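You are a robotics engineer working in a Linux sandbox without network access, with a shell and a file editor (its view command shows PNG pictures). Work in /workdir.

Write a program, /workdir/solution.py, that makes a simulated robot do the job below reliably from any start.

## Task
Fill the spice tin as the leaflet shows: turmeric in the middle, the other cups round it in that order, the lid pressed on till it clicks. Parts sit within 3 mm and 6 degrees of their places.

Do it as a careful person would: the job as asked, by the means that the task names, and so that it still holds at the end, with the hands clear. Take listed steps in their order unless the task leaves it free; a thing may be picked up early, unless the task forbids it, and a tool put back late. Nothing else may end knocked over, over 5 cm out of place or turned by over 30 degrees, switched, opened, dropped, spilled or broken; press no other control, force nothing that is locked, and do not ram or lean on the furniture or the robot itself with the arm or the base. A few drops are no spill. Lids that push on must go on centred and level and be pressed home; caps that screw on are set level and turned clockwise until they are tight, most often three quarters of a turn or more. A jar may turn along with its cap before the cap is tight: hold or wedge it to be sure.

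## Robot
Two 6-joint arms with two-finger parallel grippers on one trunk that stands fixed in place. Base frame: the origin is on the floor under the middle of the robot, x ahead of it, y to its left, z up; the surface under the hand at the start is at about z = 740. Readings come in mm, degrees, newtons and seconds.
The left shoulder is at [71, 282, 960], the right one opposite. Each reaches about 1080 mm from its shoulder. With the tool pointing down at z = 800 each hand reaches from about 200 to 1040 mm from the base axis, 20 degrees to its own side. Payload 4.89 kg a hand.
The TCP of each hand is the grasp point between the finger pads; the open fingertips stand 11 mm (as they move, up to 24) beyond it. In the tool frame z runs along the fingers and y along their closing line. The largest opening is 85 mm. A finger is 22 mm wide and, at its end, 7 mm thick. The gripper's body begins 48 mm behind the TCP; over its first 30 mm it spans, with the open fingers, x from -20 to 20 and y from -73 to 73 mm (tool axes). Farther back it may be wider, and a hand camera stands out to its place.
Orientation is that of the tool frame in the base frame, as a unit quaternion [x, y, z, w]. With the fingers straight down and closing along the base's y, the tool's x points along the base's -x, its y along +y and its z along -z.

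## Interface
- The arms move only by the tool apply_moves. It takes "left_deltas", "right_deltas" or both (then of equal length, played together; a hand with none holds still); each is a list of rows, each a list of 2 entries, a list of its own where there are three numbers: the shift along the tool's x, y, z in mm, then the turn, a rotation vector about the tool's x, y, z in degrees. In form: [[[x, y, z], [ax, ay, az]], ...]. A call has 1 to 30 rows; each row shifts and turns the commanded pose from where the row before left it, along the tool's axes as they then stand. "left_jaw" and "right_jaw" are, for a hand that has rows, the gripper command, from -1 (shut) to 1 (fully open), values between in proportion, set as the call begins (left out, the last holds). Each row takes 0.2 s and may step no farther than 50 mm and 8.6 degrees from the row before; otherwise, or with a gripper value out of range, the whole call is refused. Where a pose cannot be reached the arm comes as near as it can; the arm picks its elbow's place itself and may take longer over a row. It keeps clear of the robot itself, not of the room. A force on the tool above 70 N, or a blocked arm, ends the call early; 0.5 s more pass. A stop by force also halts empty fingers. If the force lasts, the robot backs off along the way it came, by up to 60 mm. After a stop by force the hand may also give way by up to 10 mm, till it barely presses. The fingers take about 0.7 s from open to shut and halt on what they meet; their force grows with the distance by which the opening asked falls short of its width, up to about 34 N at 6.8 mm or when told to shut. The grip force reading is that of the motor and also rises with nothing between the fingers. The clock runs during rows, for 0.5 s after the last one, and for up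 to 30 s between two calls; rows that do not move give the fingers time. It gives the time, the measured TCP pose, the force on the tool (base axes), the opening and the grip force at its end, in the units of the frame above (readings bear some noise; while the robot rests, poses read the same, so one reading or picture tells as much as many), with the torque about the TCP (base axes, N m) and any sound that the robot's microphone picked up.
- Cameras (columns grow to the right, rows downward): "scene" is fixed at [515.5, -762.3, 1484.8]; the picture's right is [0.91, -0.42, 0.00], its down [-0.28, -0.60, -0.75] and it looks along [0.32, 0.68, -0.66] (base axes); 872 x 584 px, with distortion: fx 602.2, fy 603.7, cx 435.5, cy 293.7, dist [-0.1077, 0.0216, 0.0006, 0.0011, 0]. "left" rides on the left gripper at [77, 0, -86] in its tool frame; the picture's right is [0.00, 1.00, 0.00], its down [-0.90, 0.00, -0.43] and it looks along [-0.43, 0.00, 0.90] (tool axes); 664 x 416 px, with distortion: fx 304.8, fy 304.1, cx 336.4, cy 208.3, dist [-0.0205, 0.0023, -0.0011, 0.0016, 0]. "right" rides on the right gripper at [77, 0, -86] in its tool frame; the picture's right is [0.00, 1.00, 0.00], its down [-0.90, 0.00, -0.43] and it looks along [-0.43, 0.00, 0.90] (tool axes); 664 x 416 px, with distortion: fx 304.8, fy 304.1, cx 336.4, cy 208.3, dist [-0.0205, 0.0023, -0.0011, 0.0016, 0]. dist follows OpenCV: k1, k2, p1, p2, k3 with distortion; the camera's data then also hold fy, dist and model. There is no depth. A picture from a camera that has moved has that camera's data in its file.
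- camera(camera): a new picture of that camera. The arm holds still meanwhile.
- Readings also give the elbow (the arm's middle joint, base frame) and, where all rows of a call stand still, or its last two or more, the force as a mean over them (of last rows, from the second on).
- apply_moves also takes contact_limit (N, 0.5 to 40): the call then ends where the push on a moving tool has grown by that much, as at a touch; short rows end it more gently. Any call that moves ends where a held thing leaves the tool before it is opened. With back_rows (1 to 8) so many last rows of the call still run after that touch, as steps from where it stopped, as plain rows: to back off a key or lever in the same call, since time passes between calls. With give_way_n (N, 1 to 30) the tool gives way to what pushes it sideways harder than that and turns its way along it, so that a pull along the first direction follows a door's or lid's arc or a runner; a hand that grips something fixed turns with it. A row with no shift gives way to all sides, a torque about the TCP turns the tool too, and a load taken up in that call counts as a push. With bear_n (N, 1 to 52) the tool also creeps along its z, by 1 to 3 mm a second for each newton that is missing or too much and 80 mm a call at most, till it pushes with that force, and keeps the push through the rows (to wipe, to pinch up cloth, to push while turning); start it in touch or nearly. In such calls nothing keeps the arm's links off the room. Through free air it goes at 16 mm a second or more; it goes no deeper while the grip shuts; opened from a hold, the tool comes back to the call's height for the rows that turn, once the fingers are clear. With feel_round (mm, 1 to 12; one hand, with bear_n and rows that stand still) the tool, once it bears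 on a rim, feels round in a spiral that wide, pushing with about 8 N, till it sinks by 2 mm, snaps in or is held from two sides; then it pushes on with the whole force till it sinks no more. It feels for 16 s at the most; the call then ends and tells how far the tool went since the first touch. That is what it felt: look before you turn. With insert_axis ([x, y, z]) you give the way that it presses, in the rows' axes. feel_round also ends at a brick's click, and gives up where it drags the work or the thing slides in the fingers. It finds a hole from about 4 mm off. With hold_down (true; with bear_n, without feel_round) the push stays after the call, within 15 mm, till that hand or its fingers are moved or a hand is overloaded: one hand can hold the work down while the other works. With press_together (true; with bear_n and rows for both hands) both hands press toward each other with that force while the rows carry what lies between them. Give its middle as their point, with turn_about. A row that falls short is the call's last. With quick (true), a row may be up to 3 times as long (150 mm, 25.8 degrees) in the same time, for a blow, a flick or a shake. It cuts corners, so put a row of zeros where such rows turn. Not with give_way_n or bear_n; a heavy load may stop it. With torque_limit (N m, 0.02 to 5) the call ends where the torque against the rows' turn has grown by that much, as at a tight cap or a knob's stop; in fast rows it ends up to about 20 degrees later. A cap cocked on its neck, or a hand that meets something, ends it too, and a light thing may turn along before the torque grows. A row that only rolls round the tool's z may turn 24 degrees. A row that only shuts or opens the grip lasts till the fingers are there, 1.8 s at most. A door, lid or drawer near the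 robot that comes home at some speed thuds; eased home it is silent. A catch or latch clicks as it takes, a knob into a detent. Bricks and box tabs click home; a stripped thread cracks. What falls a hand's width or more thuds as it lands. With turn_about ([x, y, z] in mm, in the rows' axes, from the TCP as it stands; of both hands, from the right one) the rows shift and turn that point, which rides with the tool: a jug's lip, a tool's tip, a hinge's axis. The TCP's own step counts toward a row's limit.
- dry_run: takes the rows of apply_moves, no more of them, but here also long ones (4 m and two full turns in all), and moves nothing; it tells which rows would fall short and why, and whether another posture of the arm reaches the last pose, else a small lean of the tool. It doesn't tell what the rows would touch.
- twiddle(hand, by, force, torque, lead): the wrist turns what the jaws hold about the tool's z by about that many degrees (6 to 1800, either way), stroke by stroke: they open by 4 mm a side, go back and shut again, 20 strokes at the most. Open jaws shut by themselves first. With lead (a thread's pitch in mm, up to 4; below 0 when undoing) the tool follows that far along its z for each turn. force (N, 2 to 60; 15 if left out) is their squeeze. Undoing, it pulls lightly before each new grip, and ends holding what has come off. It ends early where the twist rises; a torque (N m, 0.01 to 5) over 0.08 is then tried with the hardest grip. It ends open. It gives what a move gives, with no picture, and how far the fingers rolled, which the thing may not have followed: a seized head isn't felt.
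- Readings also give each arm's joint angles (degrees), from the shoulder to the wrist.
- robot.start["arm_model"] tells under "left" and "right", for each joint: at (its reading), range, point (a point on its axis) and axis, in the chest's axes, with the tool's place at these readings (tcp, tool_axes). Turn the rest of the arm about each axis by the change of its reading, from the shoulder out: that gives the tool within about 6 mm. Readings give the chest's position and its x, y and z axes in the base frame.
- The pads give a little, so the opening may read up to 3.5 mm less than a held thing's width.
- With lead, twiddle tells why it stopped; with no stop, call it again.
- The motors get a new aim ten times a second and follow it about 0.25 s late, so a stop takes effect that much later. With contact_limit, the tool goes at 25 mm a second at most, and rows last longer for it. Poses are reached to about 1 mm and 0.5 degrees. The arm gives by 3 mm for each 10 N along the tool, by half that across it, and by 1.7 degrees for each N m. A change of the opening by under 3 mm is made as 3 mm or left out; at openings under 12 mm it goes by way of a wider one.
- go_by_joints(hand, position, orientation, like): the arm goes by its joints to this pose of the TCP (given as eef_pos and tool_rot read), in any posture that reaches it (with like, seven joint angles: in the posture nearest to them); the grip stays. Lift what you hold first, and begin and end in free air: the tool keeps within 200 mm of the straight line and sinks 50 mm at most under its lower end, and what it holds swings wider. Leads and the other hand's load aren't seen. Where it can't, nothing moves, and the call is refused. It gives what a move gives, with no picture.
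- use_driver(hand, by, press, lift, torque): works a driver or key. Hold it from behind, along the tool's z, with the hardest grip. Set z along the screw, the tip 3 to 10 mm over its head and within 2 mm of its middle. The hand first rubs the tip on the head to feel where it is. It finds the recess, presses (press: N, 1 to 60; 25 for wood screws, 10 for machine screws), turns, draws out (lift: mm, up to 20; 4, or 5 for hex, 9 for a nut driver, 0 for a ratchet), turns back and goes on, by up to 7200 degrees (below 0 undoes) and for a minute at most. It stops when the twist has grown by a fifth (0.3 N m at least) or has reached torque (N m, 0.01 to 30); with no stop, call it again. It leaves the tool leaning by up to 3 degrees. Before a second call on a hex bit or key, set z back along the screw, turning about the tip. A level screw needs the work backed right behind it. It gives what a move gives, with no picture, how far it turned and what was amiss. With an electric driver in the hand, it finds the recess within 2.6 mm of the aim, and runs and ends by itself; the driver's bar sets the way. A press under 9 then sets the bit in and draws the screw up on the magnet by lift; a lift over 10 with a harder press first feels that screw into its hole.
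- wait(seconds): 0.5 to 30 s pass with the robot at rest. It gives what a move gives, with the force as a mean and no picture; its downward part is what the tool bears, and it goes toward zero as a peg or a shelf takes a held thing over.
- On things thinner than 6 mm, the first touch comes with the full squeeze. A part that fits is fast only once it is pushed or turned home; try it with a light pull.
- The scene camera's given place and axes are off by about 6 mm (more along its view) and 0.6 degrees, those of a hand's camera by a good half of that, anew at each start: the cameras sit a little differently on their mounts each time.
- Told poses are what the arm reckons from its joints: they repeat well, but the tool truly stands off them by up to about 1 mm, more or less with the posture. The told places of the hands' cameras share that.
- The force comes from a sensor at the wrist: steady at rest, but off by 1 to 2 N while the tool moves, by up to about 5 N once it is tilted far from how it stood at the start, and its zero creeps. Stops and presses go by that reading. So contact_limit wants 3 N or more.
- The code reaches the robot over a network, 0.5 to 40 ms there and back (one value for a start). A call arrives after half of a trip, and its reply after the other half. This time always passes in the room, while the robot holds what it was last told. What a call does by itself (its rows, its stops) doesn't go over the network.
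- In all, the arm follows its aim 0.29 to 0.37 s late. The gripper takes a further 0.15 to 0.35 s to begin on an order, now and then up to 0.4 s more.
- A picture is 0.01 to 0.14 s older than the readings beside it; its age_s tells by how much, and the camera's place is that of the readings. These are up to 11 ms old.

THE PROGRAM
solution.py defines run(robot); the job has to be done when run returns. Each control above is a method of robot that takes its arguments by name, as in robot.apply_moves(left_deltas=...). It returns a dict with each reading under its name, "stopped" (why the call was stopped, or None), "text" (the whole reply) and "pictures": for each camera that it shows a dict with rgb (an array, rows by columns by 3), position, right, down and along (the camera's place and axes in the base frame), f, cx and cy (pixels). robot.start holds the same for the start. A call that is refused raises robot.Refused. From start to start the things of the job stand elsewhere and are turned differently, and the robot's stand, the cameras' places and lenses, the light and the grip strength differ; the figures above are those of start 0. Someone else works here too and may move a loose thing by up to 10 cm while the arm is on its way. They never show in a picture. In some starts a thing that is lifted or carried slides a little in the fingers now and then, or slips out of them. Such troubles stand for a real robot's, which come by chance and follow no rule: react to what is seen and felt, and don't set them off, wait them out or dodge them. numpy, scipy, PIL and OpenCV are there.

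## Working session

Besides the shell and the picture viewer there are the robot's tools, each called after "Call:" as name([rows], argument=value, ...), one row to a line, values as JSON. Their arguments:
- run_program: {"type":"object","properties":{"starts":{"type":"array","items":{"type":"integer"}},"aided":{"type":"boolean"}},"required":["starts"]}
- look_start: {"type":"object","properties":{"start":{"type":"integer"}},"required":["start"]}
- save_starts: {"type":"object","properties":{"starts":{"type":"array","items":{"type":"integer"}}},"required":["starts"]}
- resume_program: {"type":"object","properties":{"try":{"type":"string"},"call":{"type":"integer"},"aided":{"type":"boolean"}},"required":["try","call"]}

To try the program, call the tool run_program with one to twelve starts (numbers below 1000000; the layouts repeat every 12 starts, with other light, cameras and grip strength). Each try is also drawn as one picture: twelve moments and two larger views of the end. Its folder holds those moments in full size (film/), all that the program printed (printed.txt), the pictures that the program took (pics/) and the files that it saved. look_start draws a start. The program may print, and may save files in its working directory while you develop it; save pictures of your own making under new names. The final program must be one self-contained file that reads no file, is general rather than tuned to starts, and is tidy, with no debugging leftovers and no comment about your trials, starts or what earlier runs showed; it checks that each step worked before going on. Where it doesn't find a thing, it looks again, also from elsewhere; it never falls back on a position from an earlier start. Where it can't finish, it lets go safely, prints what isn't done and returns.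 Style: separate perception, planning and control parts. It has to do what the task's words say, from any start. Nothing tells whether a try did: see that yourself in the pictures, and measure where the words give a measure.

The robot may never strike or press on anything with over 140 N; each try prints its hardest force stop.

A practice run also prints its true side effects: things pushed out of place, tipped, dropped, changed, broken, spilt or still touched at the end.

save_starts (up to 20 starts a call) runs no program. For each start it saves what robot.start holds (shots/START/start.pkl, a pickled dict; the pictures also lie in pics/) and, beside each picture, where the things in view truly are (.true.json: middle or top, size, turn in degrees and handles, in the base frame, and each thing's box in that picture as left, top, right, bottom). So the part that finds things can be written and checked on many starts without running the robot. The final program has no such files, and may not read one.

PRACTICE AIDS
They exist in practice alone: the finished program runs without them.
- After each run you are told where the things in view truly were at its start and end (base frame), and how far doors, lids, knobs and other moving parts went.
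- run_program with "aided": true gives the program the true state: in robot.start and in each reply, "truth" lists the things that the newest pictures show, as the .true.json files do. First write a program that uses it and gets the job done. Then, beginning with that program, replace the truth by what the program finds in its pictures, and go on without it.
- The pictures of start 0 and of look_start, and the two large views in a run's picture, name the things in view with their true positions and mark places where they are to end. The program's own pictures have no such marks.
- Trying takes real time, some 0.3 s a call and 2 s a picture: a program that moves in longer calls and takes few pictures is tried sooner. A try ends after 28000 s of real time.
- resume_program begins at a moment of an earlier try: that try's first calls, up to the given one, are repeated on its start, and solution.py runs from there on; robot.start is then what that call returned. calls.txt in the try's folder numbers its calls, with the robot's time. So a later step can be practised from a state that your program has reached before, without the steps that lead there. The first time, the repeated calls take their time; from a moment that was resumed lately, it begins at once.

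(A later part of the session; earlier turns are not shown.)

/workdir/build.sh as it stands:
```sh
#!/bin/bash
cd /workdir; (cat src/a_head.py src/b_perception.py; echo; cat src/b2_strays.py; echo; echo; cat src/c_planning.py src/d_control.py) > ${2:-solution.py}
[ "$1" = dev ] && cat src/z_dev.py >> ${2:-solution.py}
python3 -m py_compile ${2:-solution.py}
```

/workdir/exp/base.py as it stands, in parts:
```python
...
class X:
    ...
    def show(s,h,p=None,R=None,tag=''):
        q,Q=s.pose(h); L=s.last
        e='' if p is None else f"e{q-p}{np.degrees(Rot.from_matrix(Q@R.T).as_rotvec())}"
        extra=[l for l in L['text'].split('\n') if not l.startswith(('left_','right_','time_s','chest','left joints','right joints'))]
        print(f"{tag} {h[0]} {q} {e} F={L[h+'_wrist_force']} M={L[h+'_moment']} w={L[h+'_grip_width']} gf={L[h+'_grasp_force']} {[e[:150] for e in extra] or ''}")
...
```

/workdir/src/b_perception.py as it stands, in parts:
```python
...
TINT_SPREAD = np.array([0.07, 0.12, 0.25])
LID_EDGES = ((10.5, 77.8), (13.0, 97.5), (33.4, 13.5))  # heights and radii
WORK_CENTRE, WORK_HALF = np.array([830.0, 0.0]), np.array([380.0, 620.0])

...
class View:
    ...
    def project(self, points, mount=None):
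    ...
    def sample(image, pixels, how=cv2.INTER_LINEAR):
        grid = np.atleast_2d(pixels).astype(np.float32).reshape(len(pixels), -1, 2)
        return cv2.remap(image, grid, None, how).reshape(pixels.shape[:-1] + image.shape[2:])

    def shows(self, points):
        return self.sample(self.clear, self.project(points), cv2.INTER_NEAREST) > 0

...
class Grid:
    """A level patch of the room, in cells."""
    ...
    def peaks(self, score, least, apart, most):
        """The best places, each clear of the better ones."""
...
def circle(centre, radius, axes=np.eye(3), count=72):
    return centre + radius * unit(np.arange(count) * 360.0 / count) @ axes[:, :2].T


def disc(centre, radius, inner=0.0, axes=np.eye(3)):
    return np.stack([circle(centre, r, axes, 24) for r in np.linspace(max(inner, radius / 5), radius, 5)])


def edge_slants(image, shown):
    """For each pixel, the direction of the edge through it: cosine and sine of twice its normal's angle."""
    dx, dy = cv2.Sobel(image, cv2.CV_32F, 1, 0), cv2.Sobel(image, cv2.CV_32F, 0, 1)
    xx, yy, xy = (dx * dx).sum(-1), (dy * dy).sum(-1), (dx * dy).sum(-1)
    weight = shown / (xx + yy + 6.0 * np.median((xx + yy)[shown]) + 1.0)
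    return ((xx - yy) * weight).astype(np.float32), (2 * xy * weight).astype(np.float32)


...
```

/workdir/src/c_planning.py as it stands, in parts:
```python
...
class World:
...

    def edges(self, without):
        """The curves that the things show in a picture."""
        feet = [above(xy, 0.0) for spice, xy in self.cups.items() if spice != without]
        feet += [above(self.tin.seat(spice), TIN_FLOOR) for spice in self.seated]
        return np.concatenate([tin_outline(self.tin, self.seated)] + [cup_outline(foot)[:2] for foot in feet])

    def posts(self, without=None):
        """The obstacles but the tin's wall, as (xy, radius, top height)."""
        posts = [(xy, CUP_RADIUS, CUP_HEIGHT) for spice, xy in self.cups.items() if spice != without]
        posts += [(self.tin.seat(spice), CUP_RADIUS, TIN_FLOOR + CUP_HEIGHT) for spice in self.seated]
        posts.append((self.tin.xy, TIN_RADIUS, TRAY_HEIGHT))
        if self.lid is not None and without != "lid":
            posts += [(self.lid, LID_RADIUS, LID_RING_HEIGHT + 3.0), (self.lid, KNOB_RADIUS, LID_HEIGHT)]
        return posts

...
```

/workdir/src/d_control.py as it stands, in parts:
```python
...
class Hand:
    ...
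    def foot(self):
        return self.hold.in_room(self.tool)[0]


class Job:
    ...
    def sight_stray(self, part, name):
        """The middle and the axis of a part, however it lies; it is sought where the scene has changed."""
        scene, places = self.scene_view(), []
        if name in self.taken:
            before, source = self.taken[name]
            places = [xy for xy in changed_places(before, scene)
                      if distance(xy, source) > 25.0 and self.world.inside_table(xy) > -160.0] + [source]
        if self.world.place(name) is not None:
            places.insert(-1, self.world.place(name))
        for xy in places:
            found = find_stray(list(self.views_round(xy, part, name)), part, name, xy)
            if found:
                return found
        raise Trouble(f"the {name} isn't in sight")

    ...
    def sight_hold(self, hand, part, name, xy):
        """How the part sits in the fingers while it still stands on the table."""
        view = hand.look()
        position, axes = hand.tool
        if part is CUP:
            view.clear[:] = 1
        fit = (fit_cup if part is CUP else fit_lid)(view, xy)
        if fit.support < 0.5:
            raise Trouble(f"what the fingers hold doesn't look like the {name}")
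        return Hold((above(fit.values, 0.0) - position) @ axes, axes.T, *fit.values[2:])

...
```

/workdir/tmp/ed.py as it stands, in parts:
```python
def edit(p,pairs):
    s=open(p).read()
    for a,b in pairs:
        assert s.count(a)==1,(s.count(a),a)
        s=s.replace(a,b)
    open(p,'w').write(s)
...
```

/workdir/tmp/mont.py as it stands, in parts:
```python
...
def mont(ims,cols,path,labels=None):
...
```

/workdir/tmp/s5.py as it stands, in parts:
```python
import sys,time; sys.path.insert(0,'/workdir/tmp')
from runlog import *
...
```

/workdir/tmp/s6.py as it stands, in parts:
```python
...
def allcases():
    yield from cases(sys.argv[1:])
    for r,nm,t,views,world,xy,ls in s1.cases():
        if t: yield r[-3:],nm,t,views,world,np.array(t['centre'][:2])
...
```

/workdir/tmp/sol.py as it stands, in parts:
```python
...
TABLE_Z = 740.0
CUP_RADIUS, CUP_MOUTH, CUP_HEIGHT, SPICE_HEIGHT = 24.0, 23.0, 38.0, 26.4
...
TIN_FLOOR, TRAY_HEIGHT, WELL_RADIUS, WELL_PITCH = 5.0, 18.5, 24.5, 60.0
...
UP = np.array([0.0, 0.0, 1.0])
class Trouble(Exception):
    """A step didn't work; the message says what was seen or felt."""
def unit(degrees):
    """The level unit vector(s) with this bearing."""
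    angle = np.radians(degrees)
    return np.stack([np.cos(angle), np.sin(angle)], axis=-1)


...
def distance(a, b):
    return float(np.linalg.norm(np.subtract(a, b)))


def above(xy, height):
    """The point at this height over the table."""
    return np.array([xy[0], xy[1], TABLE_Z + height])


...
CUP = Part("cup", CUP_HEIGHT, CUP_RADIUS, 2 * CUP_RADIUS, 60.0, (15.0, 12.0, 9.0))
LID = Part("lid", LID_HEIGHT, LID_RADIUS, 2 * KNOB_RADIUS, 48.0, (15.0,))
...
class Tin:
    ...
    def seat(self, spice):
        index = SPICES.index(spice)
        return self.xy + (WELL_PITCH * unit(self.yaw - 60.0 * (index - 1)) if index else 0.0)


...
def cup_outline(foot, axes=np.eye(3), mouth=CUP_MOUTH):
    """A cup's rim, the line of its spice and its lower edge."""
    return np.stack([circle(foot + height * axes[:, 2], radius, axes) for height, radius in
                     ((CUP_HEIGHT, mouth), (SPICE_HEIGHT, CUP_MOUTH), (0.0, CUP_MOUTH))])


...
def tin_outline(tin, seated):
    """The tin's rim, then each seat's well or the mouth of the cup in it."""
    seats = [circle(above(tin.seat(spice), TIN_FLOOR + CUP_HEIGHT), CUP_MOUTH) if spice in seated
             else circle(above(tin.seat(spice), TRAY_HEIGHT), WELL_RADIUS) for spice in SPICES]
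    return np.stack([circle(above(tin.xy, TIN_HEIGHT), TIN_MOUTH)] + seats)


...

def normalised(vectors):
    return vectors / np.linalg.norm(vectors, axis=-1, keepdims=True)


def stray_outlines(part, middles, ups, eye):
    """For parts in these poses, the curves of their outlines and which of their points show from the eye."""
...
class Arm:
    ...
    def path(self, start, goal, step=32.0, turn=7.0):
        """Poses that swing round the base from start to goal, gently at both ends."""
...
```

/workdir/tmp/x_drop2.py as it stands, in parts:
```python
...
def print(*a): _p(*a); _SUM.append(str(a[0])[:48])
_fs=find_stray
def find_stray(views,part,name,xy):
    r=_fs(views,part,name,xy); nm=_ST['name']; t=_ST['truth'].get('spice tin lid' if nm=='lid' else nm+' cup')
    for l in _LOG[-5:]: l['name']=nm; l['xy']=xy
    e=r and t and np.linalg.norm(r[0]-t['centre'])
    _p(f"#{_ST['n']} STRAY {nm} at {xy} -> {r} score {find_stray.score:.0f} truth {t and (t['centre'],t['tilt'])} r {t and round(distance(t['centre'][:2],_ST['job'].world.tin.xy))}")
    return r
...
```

```bash
cd /workdir && cp -r src src_v4 && cat > src/b2_strays.py <<'EOF'
def changed_places(before, after):
    """Where two pictures of the scene camera differ, the plainest place first."""
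    grid = Grid(WORK_CENTRE, WORK_HALF, 2.0)
    change = np.abs(np.log(after.smooth + 20.0) - np.log(before.smooth + 20.0)).mean(axis=-1)
    change = after.sample(change, after.project(grid.points(25.0)))
    return grid.peaks(cv2.GaussianBlur(change, (0, 0), 6.0), 0.07, 50.0, 3)


def stray_outlines(part, middles, ups, eye):
    """For parts in these poses, the curves of their outlines and which of their points show from the eye."""
    ray = eye - middles
    side = normalised(np.cross(ups, ray))
    axes = np.stack([np.cross(side, ups), side, ups], axis=1)
    away, _, over = np.einsum("nij,nj->in", axes, ray)[..., None]
    ring = unit(np.linspace(0.0, 360.0, 17))
    edges = CUP_EDGES if part is CUP else LID_EDGES
    curves = [np.column_stack([radius * ring, np.full(len(ring), rise - part.height / 2)]) for rise, radius in edges]
    seen = [True] * len(curves)
    if part is CUP:
        facing = away * ring[:, 0] > CUP_MOUTH
        hidden = (CUP_HEIGHT - SPICE_HEIGHT) * away / np.maximum(over, 1.0)
        seen = [facing | (over > 20.0), ring[:, 0] < -hidden / (2 * CUP_MOUTH) - 0.1, facing | (over < -20.0)]
        front = CUP_RADIUS * np.minimum(CUP_RADIUS / away, 1.0)
        for sign in (-1.0, 1.0):
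            flank = front, sign * np.sqrt(CUP_RADIUS ** 2 - front ** 2), np.linspace(-17.0, 17.0, len(ring))
            curves.append(np.stack(np.broadcast_arrays(*flank), axis=-1))
            seen.append(away > 1.5 * CUP_RADIUS)
    points = np.stack([middles[:, None] + curve @ axes for curve in curves], axis=1)
    return points, np.stack([np.broadcast_to(flags, (len(ups), len(ring))) for flags in seen], axis=1)


class OutlineScore:
    """Tells how much of a part's outline runs along edges in several views. A pose is a middle and an axis."""

    def __init__(self, views, part, blur):
        self.views, self.part = views, part
        self.slants = [np.dstack([*edge_slants(cv2.GaussianBlur(view.rgb, (0, 0), blur), view.clear > 0), view.clear])
                       for view in views]

    def __call__(self, poses):
        batches = np.array_split(poses, len(poses) // 2000 + 1)
        return np.concatenate([self.lengths(batch).sum(axis=1) for batch in batches])

    def lengths(self, poses, discount=0.0):
        """For each pose and curve, the mean length along edges, less this share of the length that shows."""
        total = 0.0
        for view, slants in zip(self.views, self.slants):
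            points, seen = stray_outlines(self.part, poses[:, :3], poses[:, 3:], view.position)
            pixels = view.project(points)
            dx, dy = np.moveaxis(np.gradient(pixels, axis=2), -1, 0)
            straight, skew, clear = np.moveaxis(view.sample(slants, pixels), -1, 0)
            step = np.hypot(dx, dy) + 1e-6
            along = (straight * (dy * dy - dx * dx) - 2 * skew * dx * dy) / step - discount * clear * step
            scale = np.linalg.norm(poses[:, :3] - view.position, axis=1, keepdims=True) / view.picture["f"]
            total = total + scale * (seen * along).sum(axis=2)
        return total / len(self.views)


def end_colouring(views, middle, up):
    """How plainly the end of a cup that this axis points to shows a spice's colour rather than bare steel."""
    side = normalised(np.cross(up, views[0].axes[2]))
    axes, end, evidence = np.stack([side, np.cross(up, side), up], axis=1), middle + up * CUP_HEIGHT / 2, 0.0
    for view in views:
        facing, tint = normalised(view.position - end) @ up, view.tint(disc(end, 0.75 * CUP_MOUTH, axes=axes))
        if facing > 0.25 and tint is not None:
            filled = np.linalg.norm(tint[:2]) > 0.28 or tint[2] < -0.9
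            evidence += facing if filled else -facing
    return evidence


def toward_mouth(score, spice, middle, axis):
    """The way along a cup's axis to its mouth. Salt is as pale as the steel, so only its line in the cup tells."""
    def evidence(up):
        if spice == "salt":
            return score.lengths(np.append(middle, up)[None], 0.35)[0, 1]
        return end_colouring(score.views, middle, up)

    return max((axis, -axis), key=evidence)


def find_stray(views, part, name, xy, count=120000):
    """The middle and the axis of a part that lies near this place in any pose, or None."""
    random = np.random.default_rng(0)
    middles = above(xy, 40.0) + random.uniform(-1.0, 1.0, (count, 3)) * (36.0, 36.0, 23.0)
    ups = normalised(random.normal(size=(count, 3)) + (0.0 if part is CUP else 6.0) * UP)
    poses, coarse, fine = np.hstack([middles, ups]), OutlineScore(views, part, 2.0), OutlineScore(views, part, 0.8)
    scores = coarse(poses)
    for score, kept, step in ((coarse, 1500, 2.0), (coarse, 300, 1.5), (coarse, 100, 1.0),
                              (fine, 100, 0.8), (fine, 30, 0.5), (fine, 10, 0.3)):
        poses = poses[np.argsort(-scores)[:kept]]
        changes = random.normal(size=(kept, 30, 6)) * step * np.repeat([1.0, 1.0 / part.radius], 3)
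        changes[:, 0] = 0.0
        trials = poses[:, None] + changes
        if part is CUP:
            trials[:, 1] = poses * [1, 1, 1, -1, -1, -1]
        trials[..., 3:] = normalised(trials[..., 3:])
        scores = score(trials.reshape(-1, 6)).reshape(kept, -1)
        poses, scores = trials[np.arange(kept), scores.argmax(axis=1)], scores.max(axis=1)
    if scores.max() < 4.0 * part.radius:
        return None
    middle, axis = poses[scores.argmax()].reshape(2, 3)
    return middle, toward_mouth(fine, name, middle, axis) if part is CUP else axis
EOF
python3 - <<'EOF'
import sys; sys.path.insert(0,'/workdir/tmp')
from ed import *
edit('src/a_head.py',[('''def above(xy, height):''','''def normalised(vectors):
    return vectors / np.linalg.norm(vectors, axis=-1, keepdims=True)


def above(xy, height):''')])
edit('src/b_perception.py',[('''LID_EDGES = ((10.5, 77.8), (13.0, 97.5), (33.4, 13.5))  # heights and radii
''','''# The heights and radii of the edges that show.
CUP_EDGES = ((CUP_HEIGHT, 23.4), (SPICE_HEIGHT, CUP_MOUTH), (0.5, 23.3))
LID_EDGES = ((10.5, 77.8), (13.0, 97.5), (33.4, 13.5))
''')])
edit('src/d_control.py',[('distance(xy, source) > 25.0','distance(xy, source) > 40.0'),('fit.support < 0.5:\n            raise Trouble(f"what','fit.support < 0.52:\n            raise Trouble(f"what')])
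EOF
./build.sh plain tmp/sol.py
cat > tmp/s8.py <<'EOF'
from s6 import *
import sol
from multiprocessing import Pool
cv2.setNumThreads(1)
C=[c for c in allcases()]
def f(i):
    r,nm,t,views,world,xy=C[i]; part=LID if nm=='lid' else CUP
    t0=time.time(); f=find_stray(views,part,nm,xy); dt=time.time()-t0
    d=t and distance(xy,t['centre'][:2])
    if not f: return (r,nm,t and t['tilt'],d and round(d),'none',round(dt,1))
    m,u=f; sc=OutlineScore(views,part,0.8)(np.append(m,u)[None])[0]
    e=t and np.linalg.norm(m-t['centre']); l=np.degrees(np.arccos(u[2]))
    return (r,nm,t and t['tilt'],d and round(d),'OK' if t and e<3 and abs(l-t['tilt'])<8 else 'BAD',e and round(e,1),round(l),round(sc),round(dt,1))
with Pool(6) as p:
    R=p.map(f,range(len(C)))
print(len(R),sum(r[4]=='OK' for r in R), 'min score',sorted(r[7] for r in R if r[4]=='OK')[:5],'time',max(r[-1] for r in R))
for r in R:
    if r[4]!='OK' or r[1]=='salt': print(r)
EOF
nproc; cd tmp && time python3 s8.py 015 016
```

```text
2
50 40 min score [114, 120, 133, 143, 143] time 21.9
('153#165', 'salt', 180, 24, 'OK', np.float64(2.5), 177, 173, 19.1)
('153#217', 'salt', 180, 450, 'none', 20.7)
('153#228', 'salt', 180, 395, 'none', 19.3)
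('153#239', 'salt', 180, 3, 'OK', np.float64(2.9), 177, 179, 21.1)
('154#157', 'mustard', 76, 7, 'BAD', np.float64(64.8), 11, 129, 21.9)
('154#322', 'mustard', 180, 365, 'none', 21.4)
('159#108', 'salt', 70, 354, 'none', 20.4)
('159#119', 'salt', 70, 7, 'OK', np.float64(0.6), 70, 158, 20.7)
('161#126', 'salt', 45, 18, 'OK', np.float64(1.1), 46, 188, 21.7)
('162#151', 'salt', 90, 60, 'none', 20.9)
('162#162', 'salt', 90, 45, 'none', 21.2)
('162#173', 'salt', 90, 6, 'OK', np.float64(1.4), 89, 185, 20.5)
('162#202', 'salt', 90, 18, 'OK', np.float64(1.0), 89, 172, 20.5)
('163#127', 'salt', 79, 12, 'OK', np.float64(1.0), 79, 155, 20.3)
('163#158', 'salt', 90, 26, 'OK', np.float64(0.8), 89, 174, 20.3)
('163#206', 'salt', 90, 18, 'OK', np.float64(1.4), 90, 171, 20.7)
('163#240', 'salt', 90, 25, 'OK', np.float64(1.1), 90, 174, 19.7)
('163#272', 'salt', 0, 30, 'OK', np.float64(2.7), 4, 208, 19.6)
('164#106', 'salt', 97, 4, 'OK', np.float64(1.1), 95, 133, 21.0)
('164#147', 'salt', 90, 20, 'OK', np.float64(1.1), 89, 203, 20.1)
('164#200', 'salt', 87, 11, 'OK', np.float64(1.4), 87, 143, 20.1)
('164#228', 'salt', 90, 20, 'OK', np.float64(1.3), 90, 201, 21.4)
('145', 'salt', 0, 0.0, 'OK', np.float64(1.5), 3, 210, 13.8)
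('146', 'salt', 180, 0.0, 'BAD', np.float64(7.6), 177, 155, 14.0)
('147', 'salt', 55, 0.0, 'OK', np.float64(0.8), 56, 192, 9.2)
('150', 'chilli', 0, 0.0, 'BAD', np.float64(3.9), 2, 183, 8.2)
('151', 'chilli', 0, 0.0, 'none', 5.0)
real	2m26.203s
user	4m7.457s
sys	0m35.625s
```

```bash
cd /workdir/tmp && cat > s9.py <<'EOF'
from s6 import *
key=sys.argv.pop().split(',')
ims=[];lab=[]
for r,nm,t,views,world,xy in allcases():
    if r not in key: continue
    part=LID if nm=='lid' else CUP
    f=find_stray(views,part,nm,xy); print(r,nm,t['centre'],t['tilt'],xy,f,world.tin,world.seated,world.cups)
    for v in views:
        im=v.rgb[...,::-1].astype(np.uint8).copy()
        if f:
            pts,seen=stray_outlines(part,f[0][None],f[1][None],v.position)
            for q in v.project(pts)[seen]: cv2.circle(im,tuple(np.round(q).astype(int).tolist()),1,(0,0,255),-1)
        p=v.project(np.array(t['centre']))
        im=cv2.getRectSubPix(im,(200,200),tuple(map(float,p)))
        ims.append(cv2.resize(im,None,fx=1.5,fy=1.5,interpolation=cv2.INTER_CUBIC)); lab.append(r)
mont(ims,5,'/workdir/tmp/m.png',lab)
EOF
python3 s9.py 015 '154#157,146,151'
```

```text
154#157 mustard [832.0, 119.0, 774.0] 76 [832. 112.] (array([864.6,  63.3, 768.6]), array([-0.2,  0. ,  1. ])) Tin(xy=array([803.5,  63.9]), yaw=np.float64(-58.79331392815549), rise=0.0) ['turmeric', 'chilli', 'salt'] {'cumin': array([910.5, 287.8]), 'lentil': array([1057.4,  365.8]), 'fennel': array([940. , 398.2])}
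146 salt [921.0, 125.0, 759.0] 180 [921. 125.] (array([926.1, 126.9, 753.8]), array([ 0.1, -0. , -1. ])) Tin(xy=array([789.4, -45.1]), yaw=np.float64(27.610332068734913), rise=0.0) ['turmeric', 'chilli'] {'mustard': array([877.2, 173.6]), 'lentil': array([1016.6,  -19. ]), 'cumin': array([770.3, 247.4]), 'salt': array([924.4, 293.1]), 'fennel': array([1049.5,   93.5])}
146 lid [741.0, -221.0, 782.0] 15 [ 741. -221.] (array([ 740.7, -221.1,  782.4]), array([-0.1, -0.3,  1. ])) Tin(xy=array([789.4, -45.1]), yaw=np.float64(27.610332068734913), rise=0.0) ['turmeric', 'chilli'] {'mustard': array([877.2, 173.6]), 'lentil': array([1016.6,  -19. ]), 'cumin': array([770.3, 247.4]), 'salt': array([924.4, 293.1]), 'fennel': array([1049.5,   93.5])}
151 chilli [773.0, 383.0, 759.0] 0 [773. 383.] None Tin(xy=array([874.1,  20.8]), yaw=np.float64(-2.3266837067421515), rise=0.0) ['turmeric'] {'chilli': array([714.3, 372.3]), 'mustard': array([767.8, 274.9]), 'fennel': array([846.1, 289.7]), 'lentil': array([923.4, 291.5]), 'cumin': array([1019.7,  -44. ]), 'salt': array([1003.8,  347.8])}
```

View /workdir/tmp/m.png

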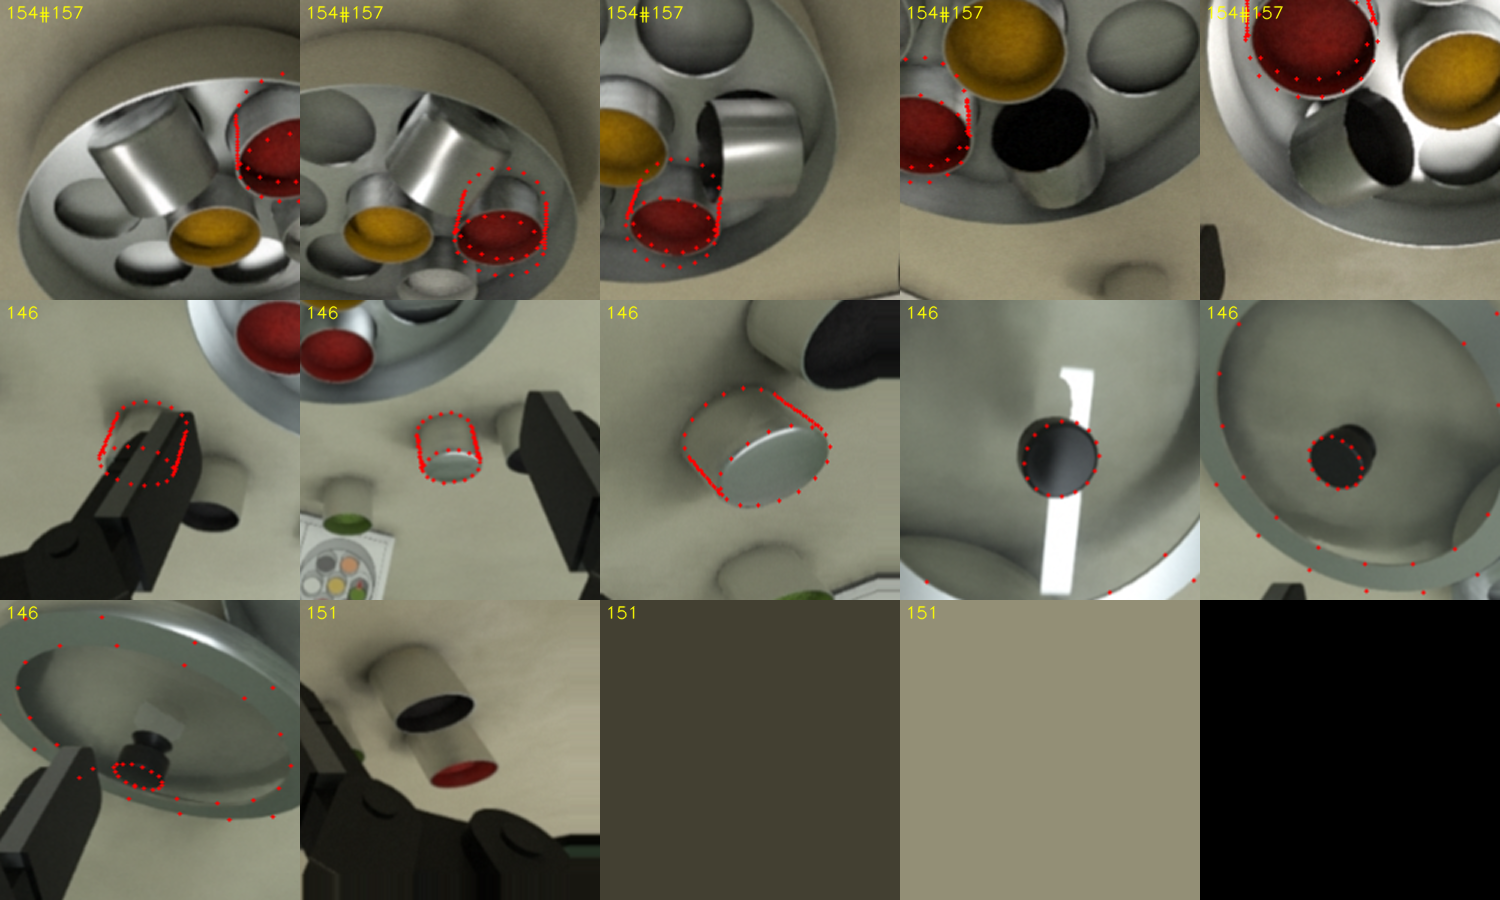

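```bash
cd /workdir && python3 - <<'EOF'
import sys; sys.path.insert(0,'/workdir/tmp')
from ed import *
edit('src/b2_strays.py',[
('''    def __init__(self, views, part, blur):
        self.views, self.part = views, part
''','''    def __init__(self, views, part, cups, blur):
        self.views, self.part, self.cups = views, part, np.reshape(cups, (-1, 3)) + CUP_HEIGHT / 2 * UP
'''),
('''        batches = np.array_split(poses, len(poses) // 2000 + 1)
        return np.concatenate([self.lengths(batch).sum(axis=1) for batch in batches])
''','''        """The score of each pose; none where one of the other cups stands."""
        free = (np.linalg.norm(poses[:, None, :3] - self.cups, axis=-1) > 1.4 * CUP_RADIUS).all(axis=1)
        batches = np.array_split(poses, len(poses) // 2000 + 1)
        return free * np.concatenate([self.lengths(batch).sum(axis=1) for batch in batches])
'''),
('''def find_stray(views, part, name, xy, count=120000):
    """The middle and the axis of a part that lies near this place in any pose, or None."""''',
'''def find_stray(views, part, name, xy, cups, count=120000):
    """The middle and the axis of a part that lies near this place in any pose, or None; cups are the others' feet."""'''),
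('''    poses, coarse, fine = np.hstack([middles, ups]), OutlineScore(views, part, 2.0), OutlineScore(views, part, 0.8)
    scores = coarse(poses)
''','''    coarse, fine = (OutlineScore(views, part, cups, blur) for blur in (2.0, 0.8))
    poses = np.hstack([middles, ups])
    scores = coarse(poses)
''')])
edit('src/c_planning.py',[
('''    def edges(self, without):
        """The curves that the things show in a picture."""
        feet = [above(xy, 0.0) for spice, xy in self.cups.items() if spice != without]
        feet += [above(self.tin.seat(spice), TIN_FLOOR) for spice in self.seated]
        return np.concatenate([tin_outline(self.tin, self.seated)] + [cup_outline(foot)[:2] for foot in feet])
''','''    def feet(self, without):
        """Where the other cups stand."""
        return ([above(xy, 0.0) for spice, xy in self.cups.items() if spice != without]
                + [above(self.tin.seat(spice), TIN_FLOOR) for spice in self.seated])

    def edges(self, without):
        """The curves that the tin and the other cups show in a picture."""
        cups = [cup_outline(foot)[:2] for foot in self.feet(without)]
        return np.concatenate([tin_outline(self.tin, self.seated)] + cups)
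'''),
('''        posts = [(xy, CUP_RADIUS, CUP_HEIGHT) for spice, xy in self.cups.items() if spice != without]
        posts += [(self.tin.seat(spice), CUP_RADIUS, TIN_FLOOR + CUP_HEIGHT) for spice in self.seated]
''','''        posts = [(foot[:2], CUP_RADIUS, foot[2] - TABLE_Z + CUP_HEIGHT) for foot in self.feet(without)]
''')])
edit('src/d_control.py',[('part, name, xy)\n            if found','part, name, xy, self.world.feet(name))\n            if found')])
for f in ('tmp/x_drop2.py',):
    edit(f,[('def find_stray(views,part,name,xy):\n    r=_fs(views,part,name,xy);','def find_stray(views,part,name,xy,cups):\n    r=_fs(views,part,name,xy,cups); find_stray.score=OutlineScore(views,part,cups,0.8)(np.append(*r)[None])[0] if r else 0;')])
edit('tmp/s9.py',[('part,nm,xy)','part,nm,xy,world.feet(nm))')])
edit('tmp/s8.py',[('part,nm,xy)','part,nm,xy,world.feet(nm))'),('OutlineScore(views,part,0.8)','OutlineScore(views,part,world.feet(nm),0.8)'),('Pool(6)','Pool(2)')])
EOF
./build.sh plain tmp/sol.py; cd tmp; python3 s9.py 015 '154#157' | cut -c1-150; cd ..; ./build.sh dev; cat tmp/x_drop2.py >> solution.py
```

```text
154#157 mustard [832.0, 119.0, 774.0] 76 [832. 112.] (array([863. ,  69.2, 765.4]), array([-0.1, -0.1,  1. ])) Tin(xy=array([803.5,  63.9]), yaw=np.fl
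```

Call:
run_program(starts=[165,166,167,168,169,170], aided=true)

```text
start 165: the program ran to its end; ended at 968 s after 474 calls; force stops 0; side effects: none; picture: runs/017_start165/film.png
truly, at the start (base frame, mm): spice tin middle [661.0, 106.0, 764.0], turned -161.0 degrees; turmeric cup middle [884.0, 322.0, 759.0], turned -120.0 degrees; chilli cup middle [977.0, 385.0, 759.0], turned 158.0 degrees; salt cup middle [780.0, 364.0, 759.0], turned -29.0 degrees; mustard cup middle [848.0, 181.0, 759.0], turned 12.0 degrees; lentil cup middle [619.0, 276.0, 759.0], turned 75.0 degrees; fennel cup middle [1010.0, 113.0, 759.0], turned 8.0 degrees; cumin cup middle [951.0, 197.0, 759.0], turned 13.0 degrees; spice tin lid middle [802.0, -265.0, 757.0], turned 158.0 degrees
truly, at the end (base frame, mm): spice tin middle [660.0, 107.0, 764.0], turned -161.0 degrees; turmeric cup middle [661.0, 107.0, 764.0], turned 147.0 degrees; chilli cup middle [719.0, 96.0, 764.0], turned 147.0 degrees; salt cup middle [681.0, 50.0, 764.0], turned -149.0 degrees; mustard cup middle [622.0, 61.0, 764.0], turned -120.0 degrees; lentil cup middle [602.0, 118.0, 764.0], turned -176.0 degrees; fennel cup middle [640.0, 163.0, 764.0], turned 118.0 degrees; cumin cup middle [700.0, 153.0, 764.0], turned 109.0 degrees; spice tin lid middle [660.0, 107.0, 796.0], turned -158.0 degrees
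turmeric! | chilli! | salt! | fennel! | lid! | lid: the lid isn't where it was | The tin is filled and its lid has clicked.

start 166: the program ran to its end; ended at 731 s after 354 calls; force stops 0; side effects: none; picture: runs/017_start166/film.png
truly, at the start (base frame, mm): spice tin middle [839.0, 113.0, 764.0], turned -89.0 degrees; turmeric cup middle [741.0, 363.0, 759.0], turned 31.0 degrees; chilli cup middle [577.0, 144.0, 759.0], turned -92.0 degrees; salt cup middle [835.0, 394.0, 759.0], turned -3.0 degrees; mustard cup middle [1024.0, 441.0, 759.0], turned -102.0 degrees; lentil cup middle [1057.0, 365.0, 759.0], turned -5.0 degrees; fennel cup middle [941.0, 398.0, 759.0], turned 36.0 degrees; cumin cup middle [910.0, 288.0, 759.0], turned -97.0 degrees; spice tin lid middle [850.0, -176.0, 757.0], turned 144.0 degrees
truly, at the end (base frame, mm): spice tin middle [839.0, 113.0, 764.0], turned -89.0 degrees; turmeric cup middle [840.0, 112.0, 764.0], turned -13.0 degrees; chilli cup middle [899.0, 113.0, 764.0], turned -88.0 degrees; salt cup middle [870.0, 60.0, 764.0], turned -79.0 degrees; mustard cup middle [810.0, 60.0, 764.0], turned -46.0 degrees; lentil cup middle [779.0, 111.0, 764.0], turned 19.0 degrees; fennel cup middle [809.0, 164.0, 764.0], turned -145.0 degrees; cumin cup middle [868.0, 165.0, 764.0], turned -37.0 degrees; spice tin lid middle [839.0, 113.0, 796.0], turned 87.0 degrees
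turmeric! | turmeric: the turmeric isn't where it was | mustard: the mustard isn't where it was | fennel! | fennel: what the fingers hold doesn't look like  | lid! | lid: no grip takes the lid to its place | The tin is filled and its lid has clicked.

start 167: the program ran to its end; ended at 680 s after 340 calls; force stops 0; side effects: none; picture: runs/017_start167/film.png
truly, at the start (base frame, mm): spice tin middle [754.0, -51.0, 764.0], turned -86.0 degrees; turmeric cup middle [807.0, 188.0, 759.0], turned -89.0 degrees; chilli cup middle [629.0, 264.0, 759.0], turned -45.0 degrees; salt cup middle [953.0, 330.0, 759.0], turned 150.0 degrees; mustard cup middle [738.0, 293.0, 759.0], turned -113.0 degrees; lentil cup middle [980.0, 221.0, 759.0], turned -13.0 degrees; fennel cup middle [695.0, 151.0, 759.0], turned 125.0 degrees; cumin cup middle [944.0, 59.0, 759.0], turned 111.0 degrees; spice tin lid middle [851.0, -307.0, 757.0], turned 69.0 degrees
truly, at the end (base frame, mm): spice tin middle [754.0, -51.0, 764.0], turned -86.0 degrees; turmeric cup middle [755.0, -51.0, 764.0], turned -124.0 degrees; chilli cup middle [815.0, -47.0, 764.0], turned -69.0 degrees; salt cup middle [788.0, -101.0, 764.0], turned 82.0 degrees; mustard cup middle [728.0, -104.0, 764.0], turned 83.0 degrees; lentil cup middle [695.0, -55.0, 764.0], turned 162.0 degrees; fennel cup middle [722.0, -1.0, 764.0], turned -158.0 degrees; cumin cup middle [782.0, 3.0, 764.0], turned 88.0 degrees; spice tin lid middle [754.0, -51.0, 796.0], turned 88.0 degrees
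turmeric: the fingers didn't close on the turmer | turmeric! | mustard! | lentil! | The tin is filled and its lid has clicked.

start 168: the program ran to its end; ended at 969 s after 464 calls; force stops 0; side effects: none; picture: runs/017_start168/film.png
truly, at the start (base frame, mm): spice tin middle [898.0, -80.0, 764.0], turned -90.0 degrees; turmeric cup middle [613.0, 19.0, 759.0], turned 104.0 degrees; chilli cup middle [1081.0, 190.0, 759.0], turned 128.0 degrees; salt cup middle [822.0, 225.0, 759.0], turned -125.0 degrees; mustard cup middle [757.0, 300.0, 759.0], turned 177.0 degrees; lentil cup middle [742.0, -92.0, 759.0], turned 175.0 degrees; fennel cup middle [905.0, 185.0, 759.0], turned -44.0 degrees; cumin cup middle [728.0, 231.0, 759.0], turned 5.0 degrees; spice tin lid middle [726.0, -352.0, 757.0], turned 107.0 degrees
truly, at the end (base frame, mm): spice tin middle [898.0, -79.0, 764.0], turned -90.0 degrees; turmeric cup middle [897.0, -80.0, 764.0], turned -28.0 degrees; chilli cup middle [957.0, -79.0, 764.0], turned 45.0 degrees; salt cup middle [928.0, -132.0, 764.0], turned 130.0 degrees; mustard cup middle [867.0, -131.0, 764.0], turned 51.0 degrees; lentil cup middle [837.0, -79.0, 764.0], turned 174.0 degrees; fennel cup middle [867.0, -27.0, 764.0], turned -100.0 degrees; cumin cup middle [927.0, -27.0, 764.0], turned 30.0 degrees; spice tin lid middle [898.0, -79.0, 796.0], turned 124.0 degrees
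turmeric! | chilli! | salt! | mustard! | lentil! | The tin is filled and its lid has clicked.

start 169: the program ran to its end; ended at 1009 s after 488 calls; force stops 0; side effects: none; picture: runs/017_start169/film.png
truly, at the start (base frame, mm): spice tin middle [801.0, 5.0, 764.0], turned -88.0 degrees; turmeric cup middle [691.0, 251.0, 759.0], turned -127.0 degrees; chilli cup middle [1008.0, -78.0, 759.0], turned -99.0 degrees; salt cup middle [792.0, 313.0, 759.0], turned 48.0 degrees; mustard cup middle [954.0, 308.0, 759.0], turned 172.0 degrees; lentil cup middle [950.0, 117.0, 759.0], turned -64.0 degrees; fennel cup middle [849.0, 400.0, 759.0], turned -162.0 degrees; cumin cup middle [775.0, 157.0, 759.0], turned 166.0 degrees; spice tin lid middle [907.0, -331.0, 757.0], turned -75.0 degrees
truly, at the end (base frame, mm): spice tin middle [723.0, -44.0, 764.0], turned -90.0 degrees; turmeric cup middle [723.0, -44.0, 764.0], turned -72.0 degrees; chilli cup middle [783.0, -44.0, 764.0], turned -152.0 degrees; salt cup middle [753.0, -96.0, 764.0], turned -166.0 degrees; mustard cup middle [693.0, -96.0, 764.0], turned 40.0 degrees; lentil cup middle [663.0, -43.0, 764.0], turned -71.0 degrees; fennel cup middle [693.0, 8.0, 764.0], turned -51.0 degrees; cumin cup middle [753.0, 8.0, 764.0], turned -16.0 degrees; spice tin lid middle [723.0, -44.0, 796.0], turned -59.0 degrees
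turmeric: the left camera's views of the tin don | turmeric! | turmeric: the cup has left the fingers | salt! | salt: the cup has left the fingers | salt: the cup has left the fingers | mustard: the cup has left the fingers | lentil: the cup has left the fingers | fennel: the cup has left the fingers | cumin! | lid! | The tin is filled and its lid has clicked.

start 170: the program ran to its end; ended at 1844 s after 832 calls; force stops 0; side effects: none; picture: runs/017_start170/film.png
truly, at the start (base frame, mm): spice tin middle [790.0, -45.0, 764.0], turned 178.0 degrees; turmeric cup middle [723.0, 122.0, 759.0], turned 168.0 degrees; chilli cup middle [850.0, 406.0, 759.0], turned 151.0 degrees; salt cup middle [924.0, 293.0, 759.0], turned -58.0 degrees; mustard cup middle [877.0, 174.0, 759.0], turned -28.0 degrees; lentil cup middle [1017.0, -18.0, 759.0], turned -173.0 degrees; fennel cup middle [1050.0, 95.0, 759.0], turned -62.0 degrees; cumin cup middle [770.0, 250.0, 759.0], turned -116.0 degrees; spice tin lid middle [761.0, -315.0, 757.0], turned 46.0 degrees
truly, at the end (base frame, mm): spice tin middle [790.0, -45.0, 764.0], turned 178.0 degrees; turmeric cup middle [791.0, -45.0, 764.0], turned 108.0 degrees; chilli cup middle [843.0, -17.0, 764.0], turned 155.0 degrees; salt cup middle [841.0, -77.0, 764.0], turned -145.0 degrees; mustard cup middle [789.0, -105.0, 764.0], turned -67.0 degrees; lentil cup middle [738.0, -74.0, 764.0], turned -173.0 degrees; fennel cup middle [740.0, -13.0, 764.0], turned 31.0 degrees; cumin cup middle [793.0, 15.0, 764.0], turned 180.0 degrees; spice tin lid middle [790.0, -45.0, 796.0], turned -26.0 degrees
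turmeric! | turmeric: the turmeric isn't in sight | turmeric: the turmeric isn't in sight | turmeric: the turmeric isn't in sight | turmeric: the turmeric isn't in sight | turmeric: the turmeric isn't in sight | turmeric: the turmeric isn't in sight | salt! | mustard! | fennel! | fennel: the left hand fell short of its goal | cumin! | lid! | lid: the lid isn't where it was | The tin is filled and its lid has clicked.
```

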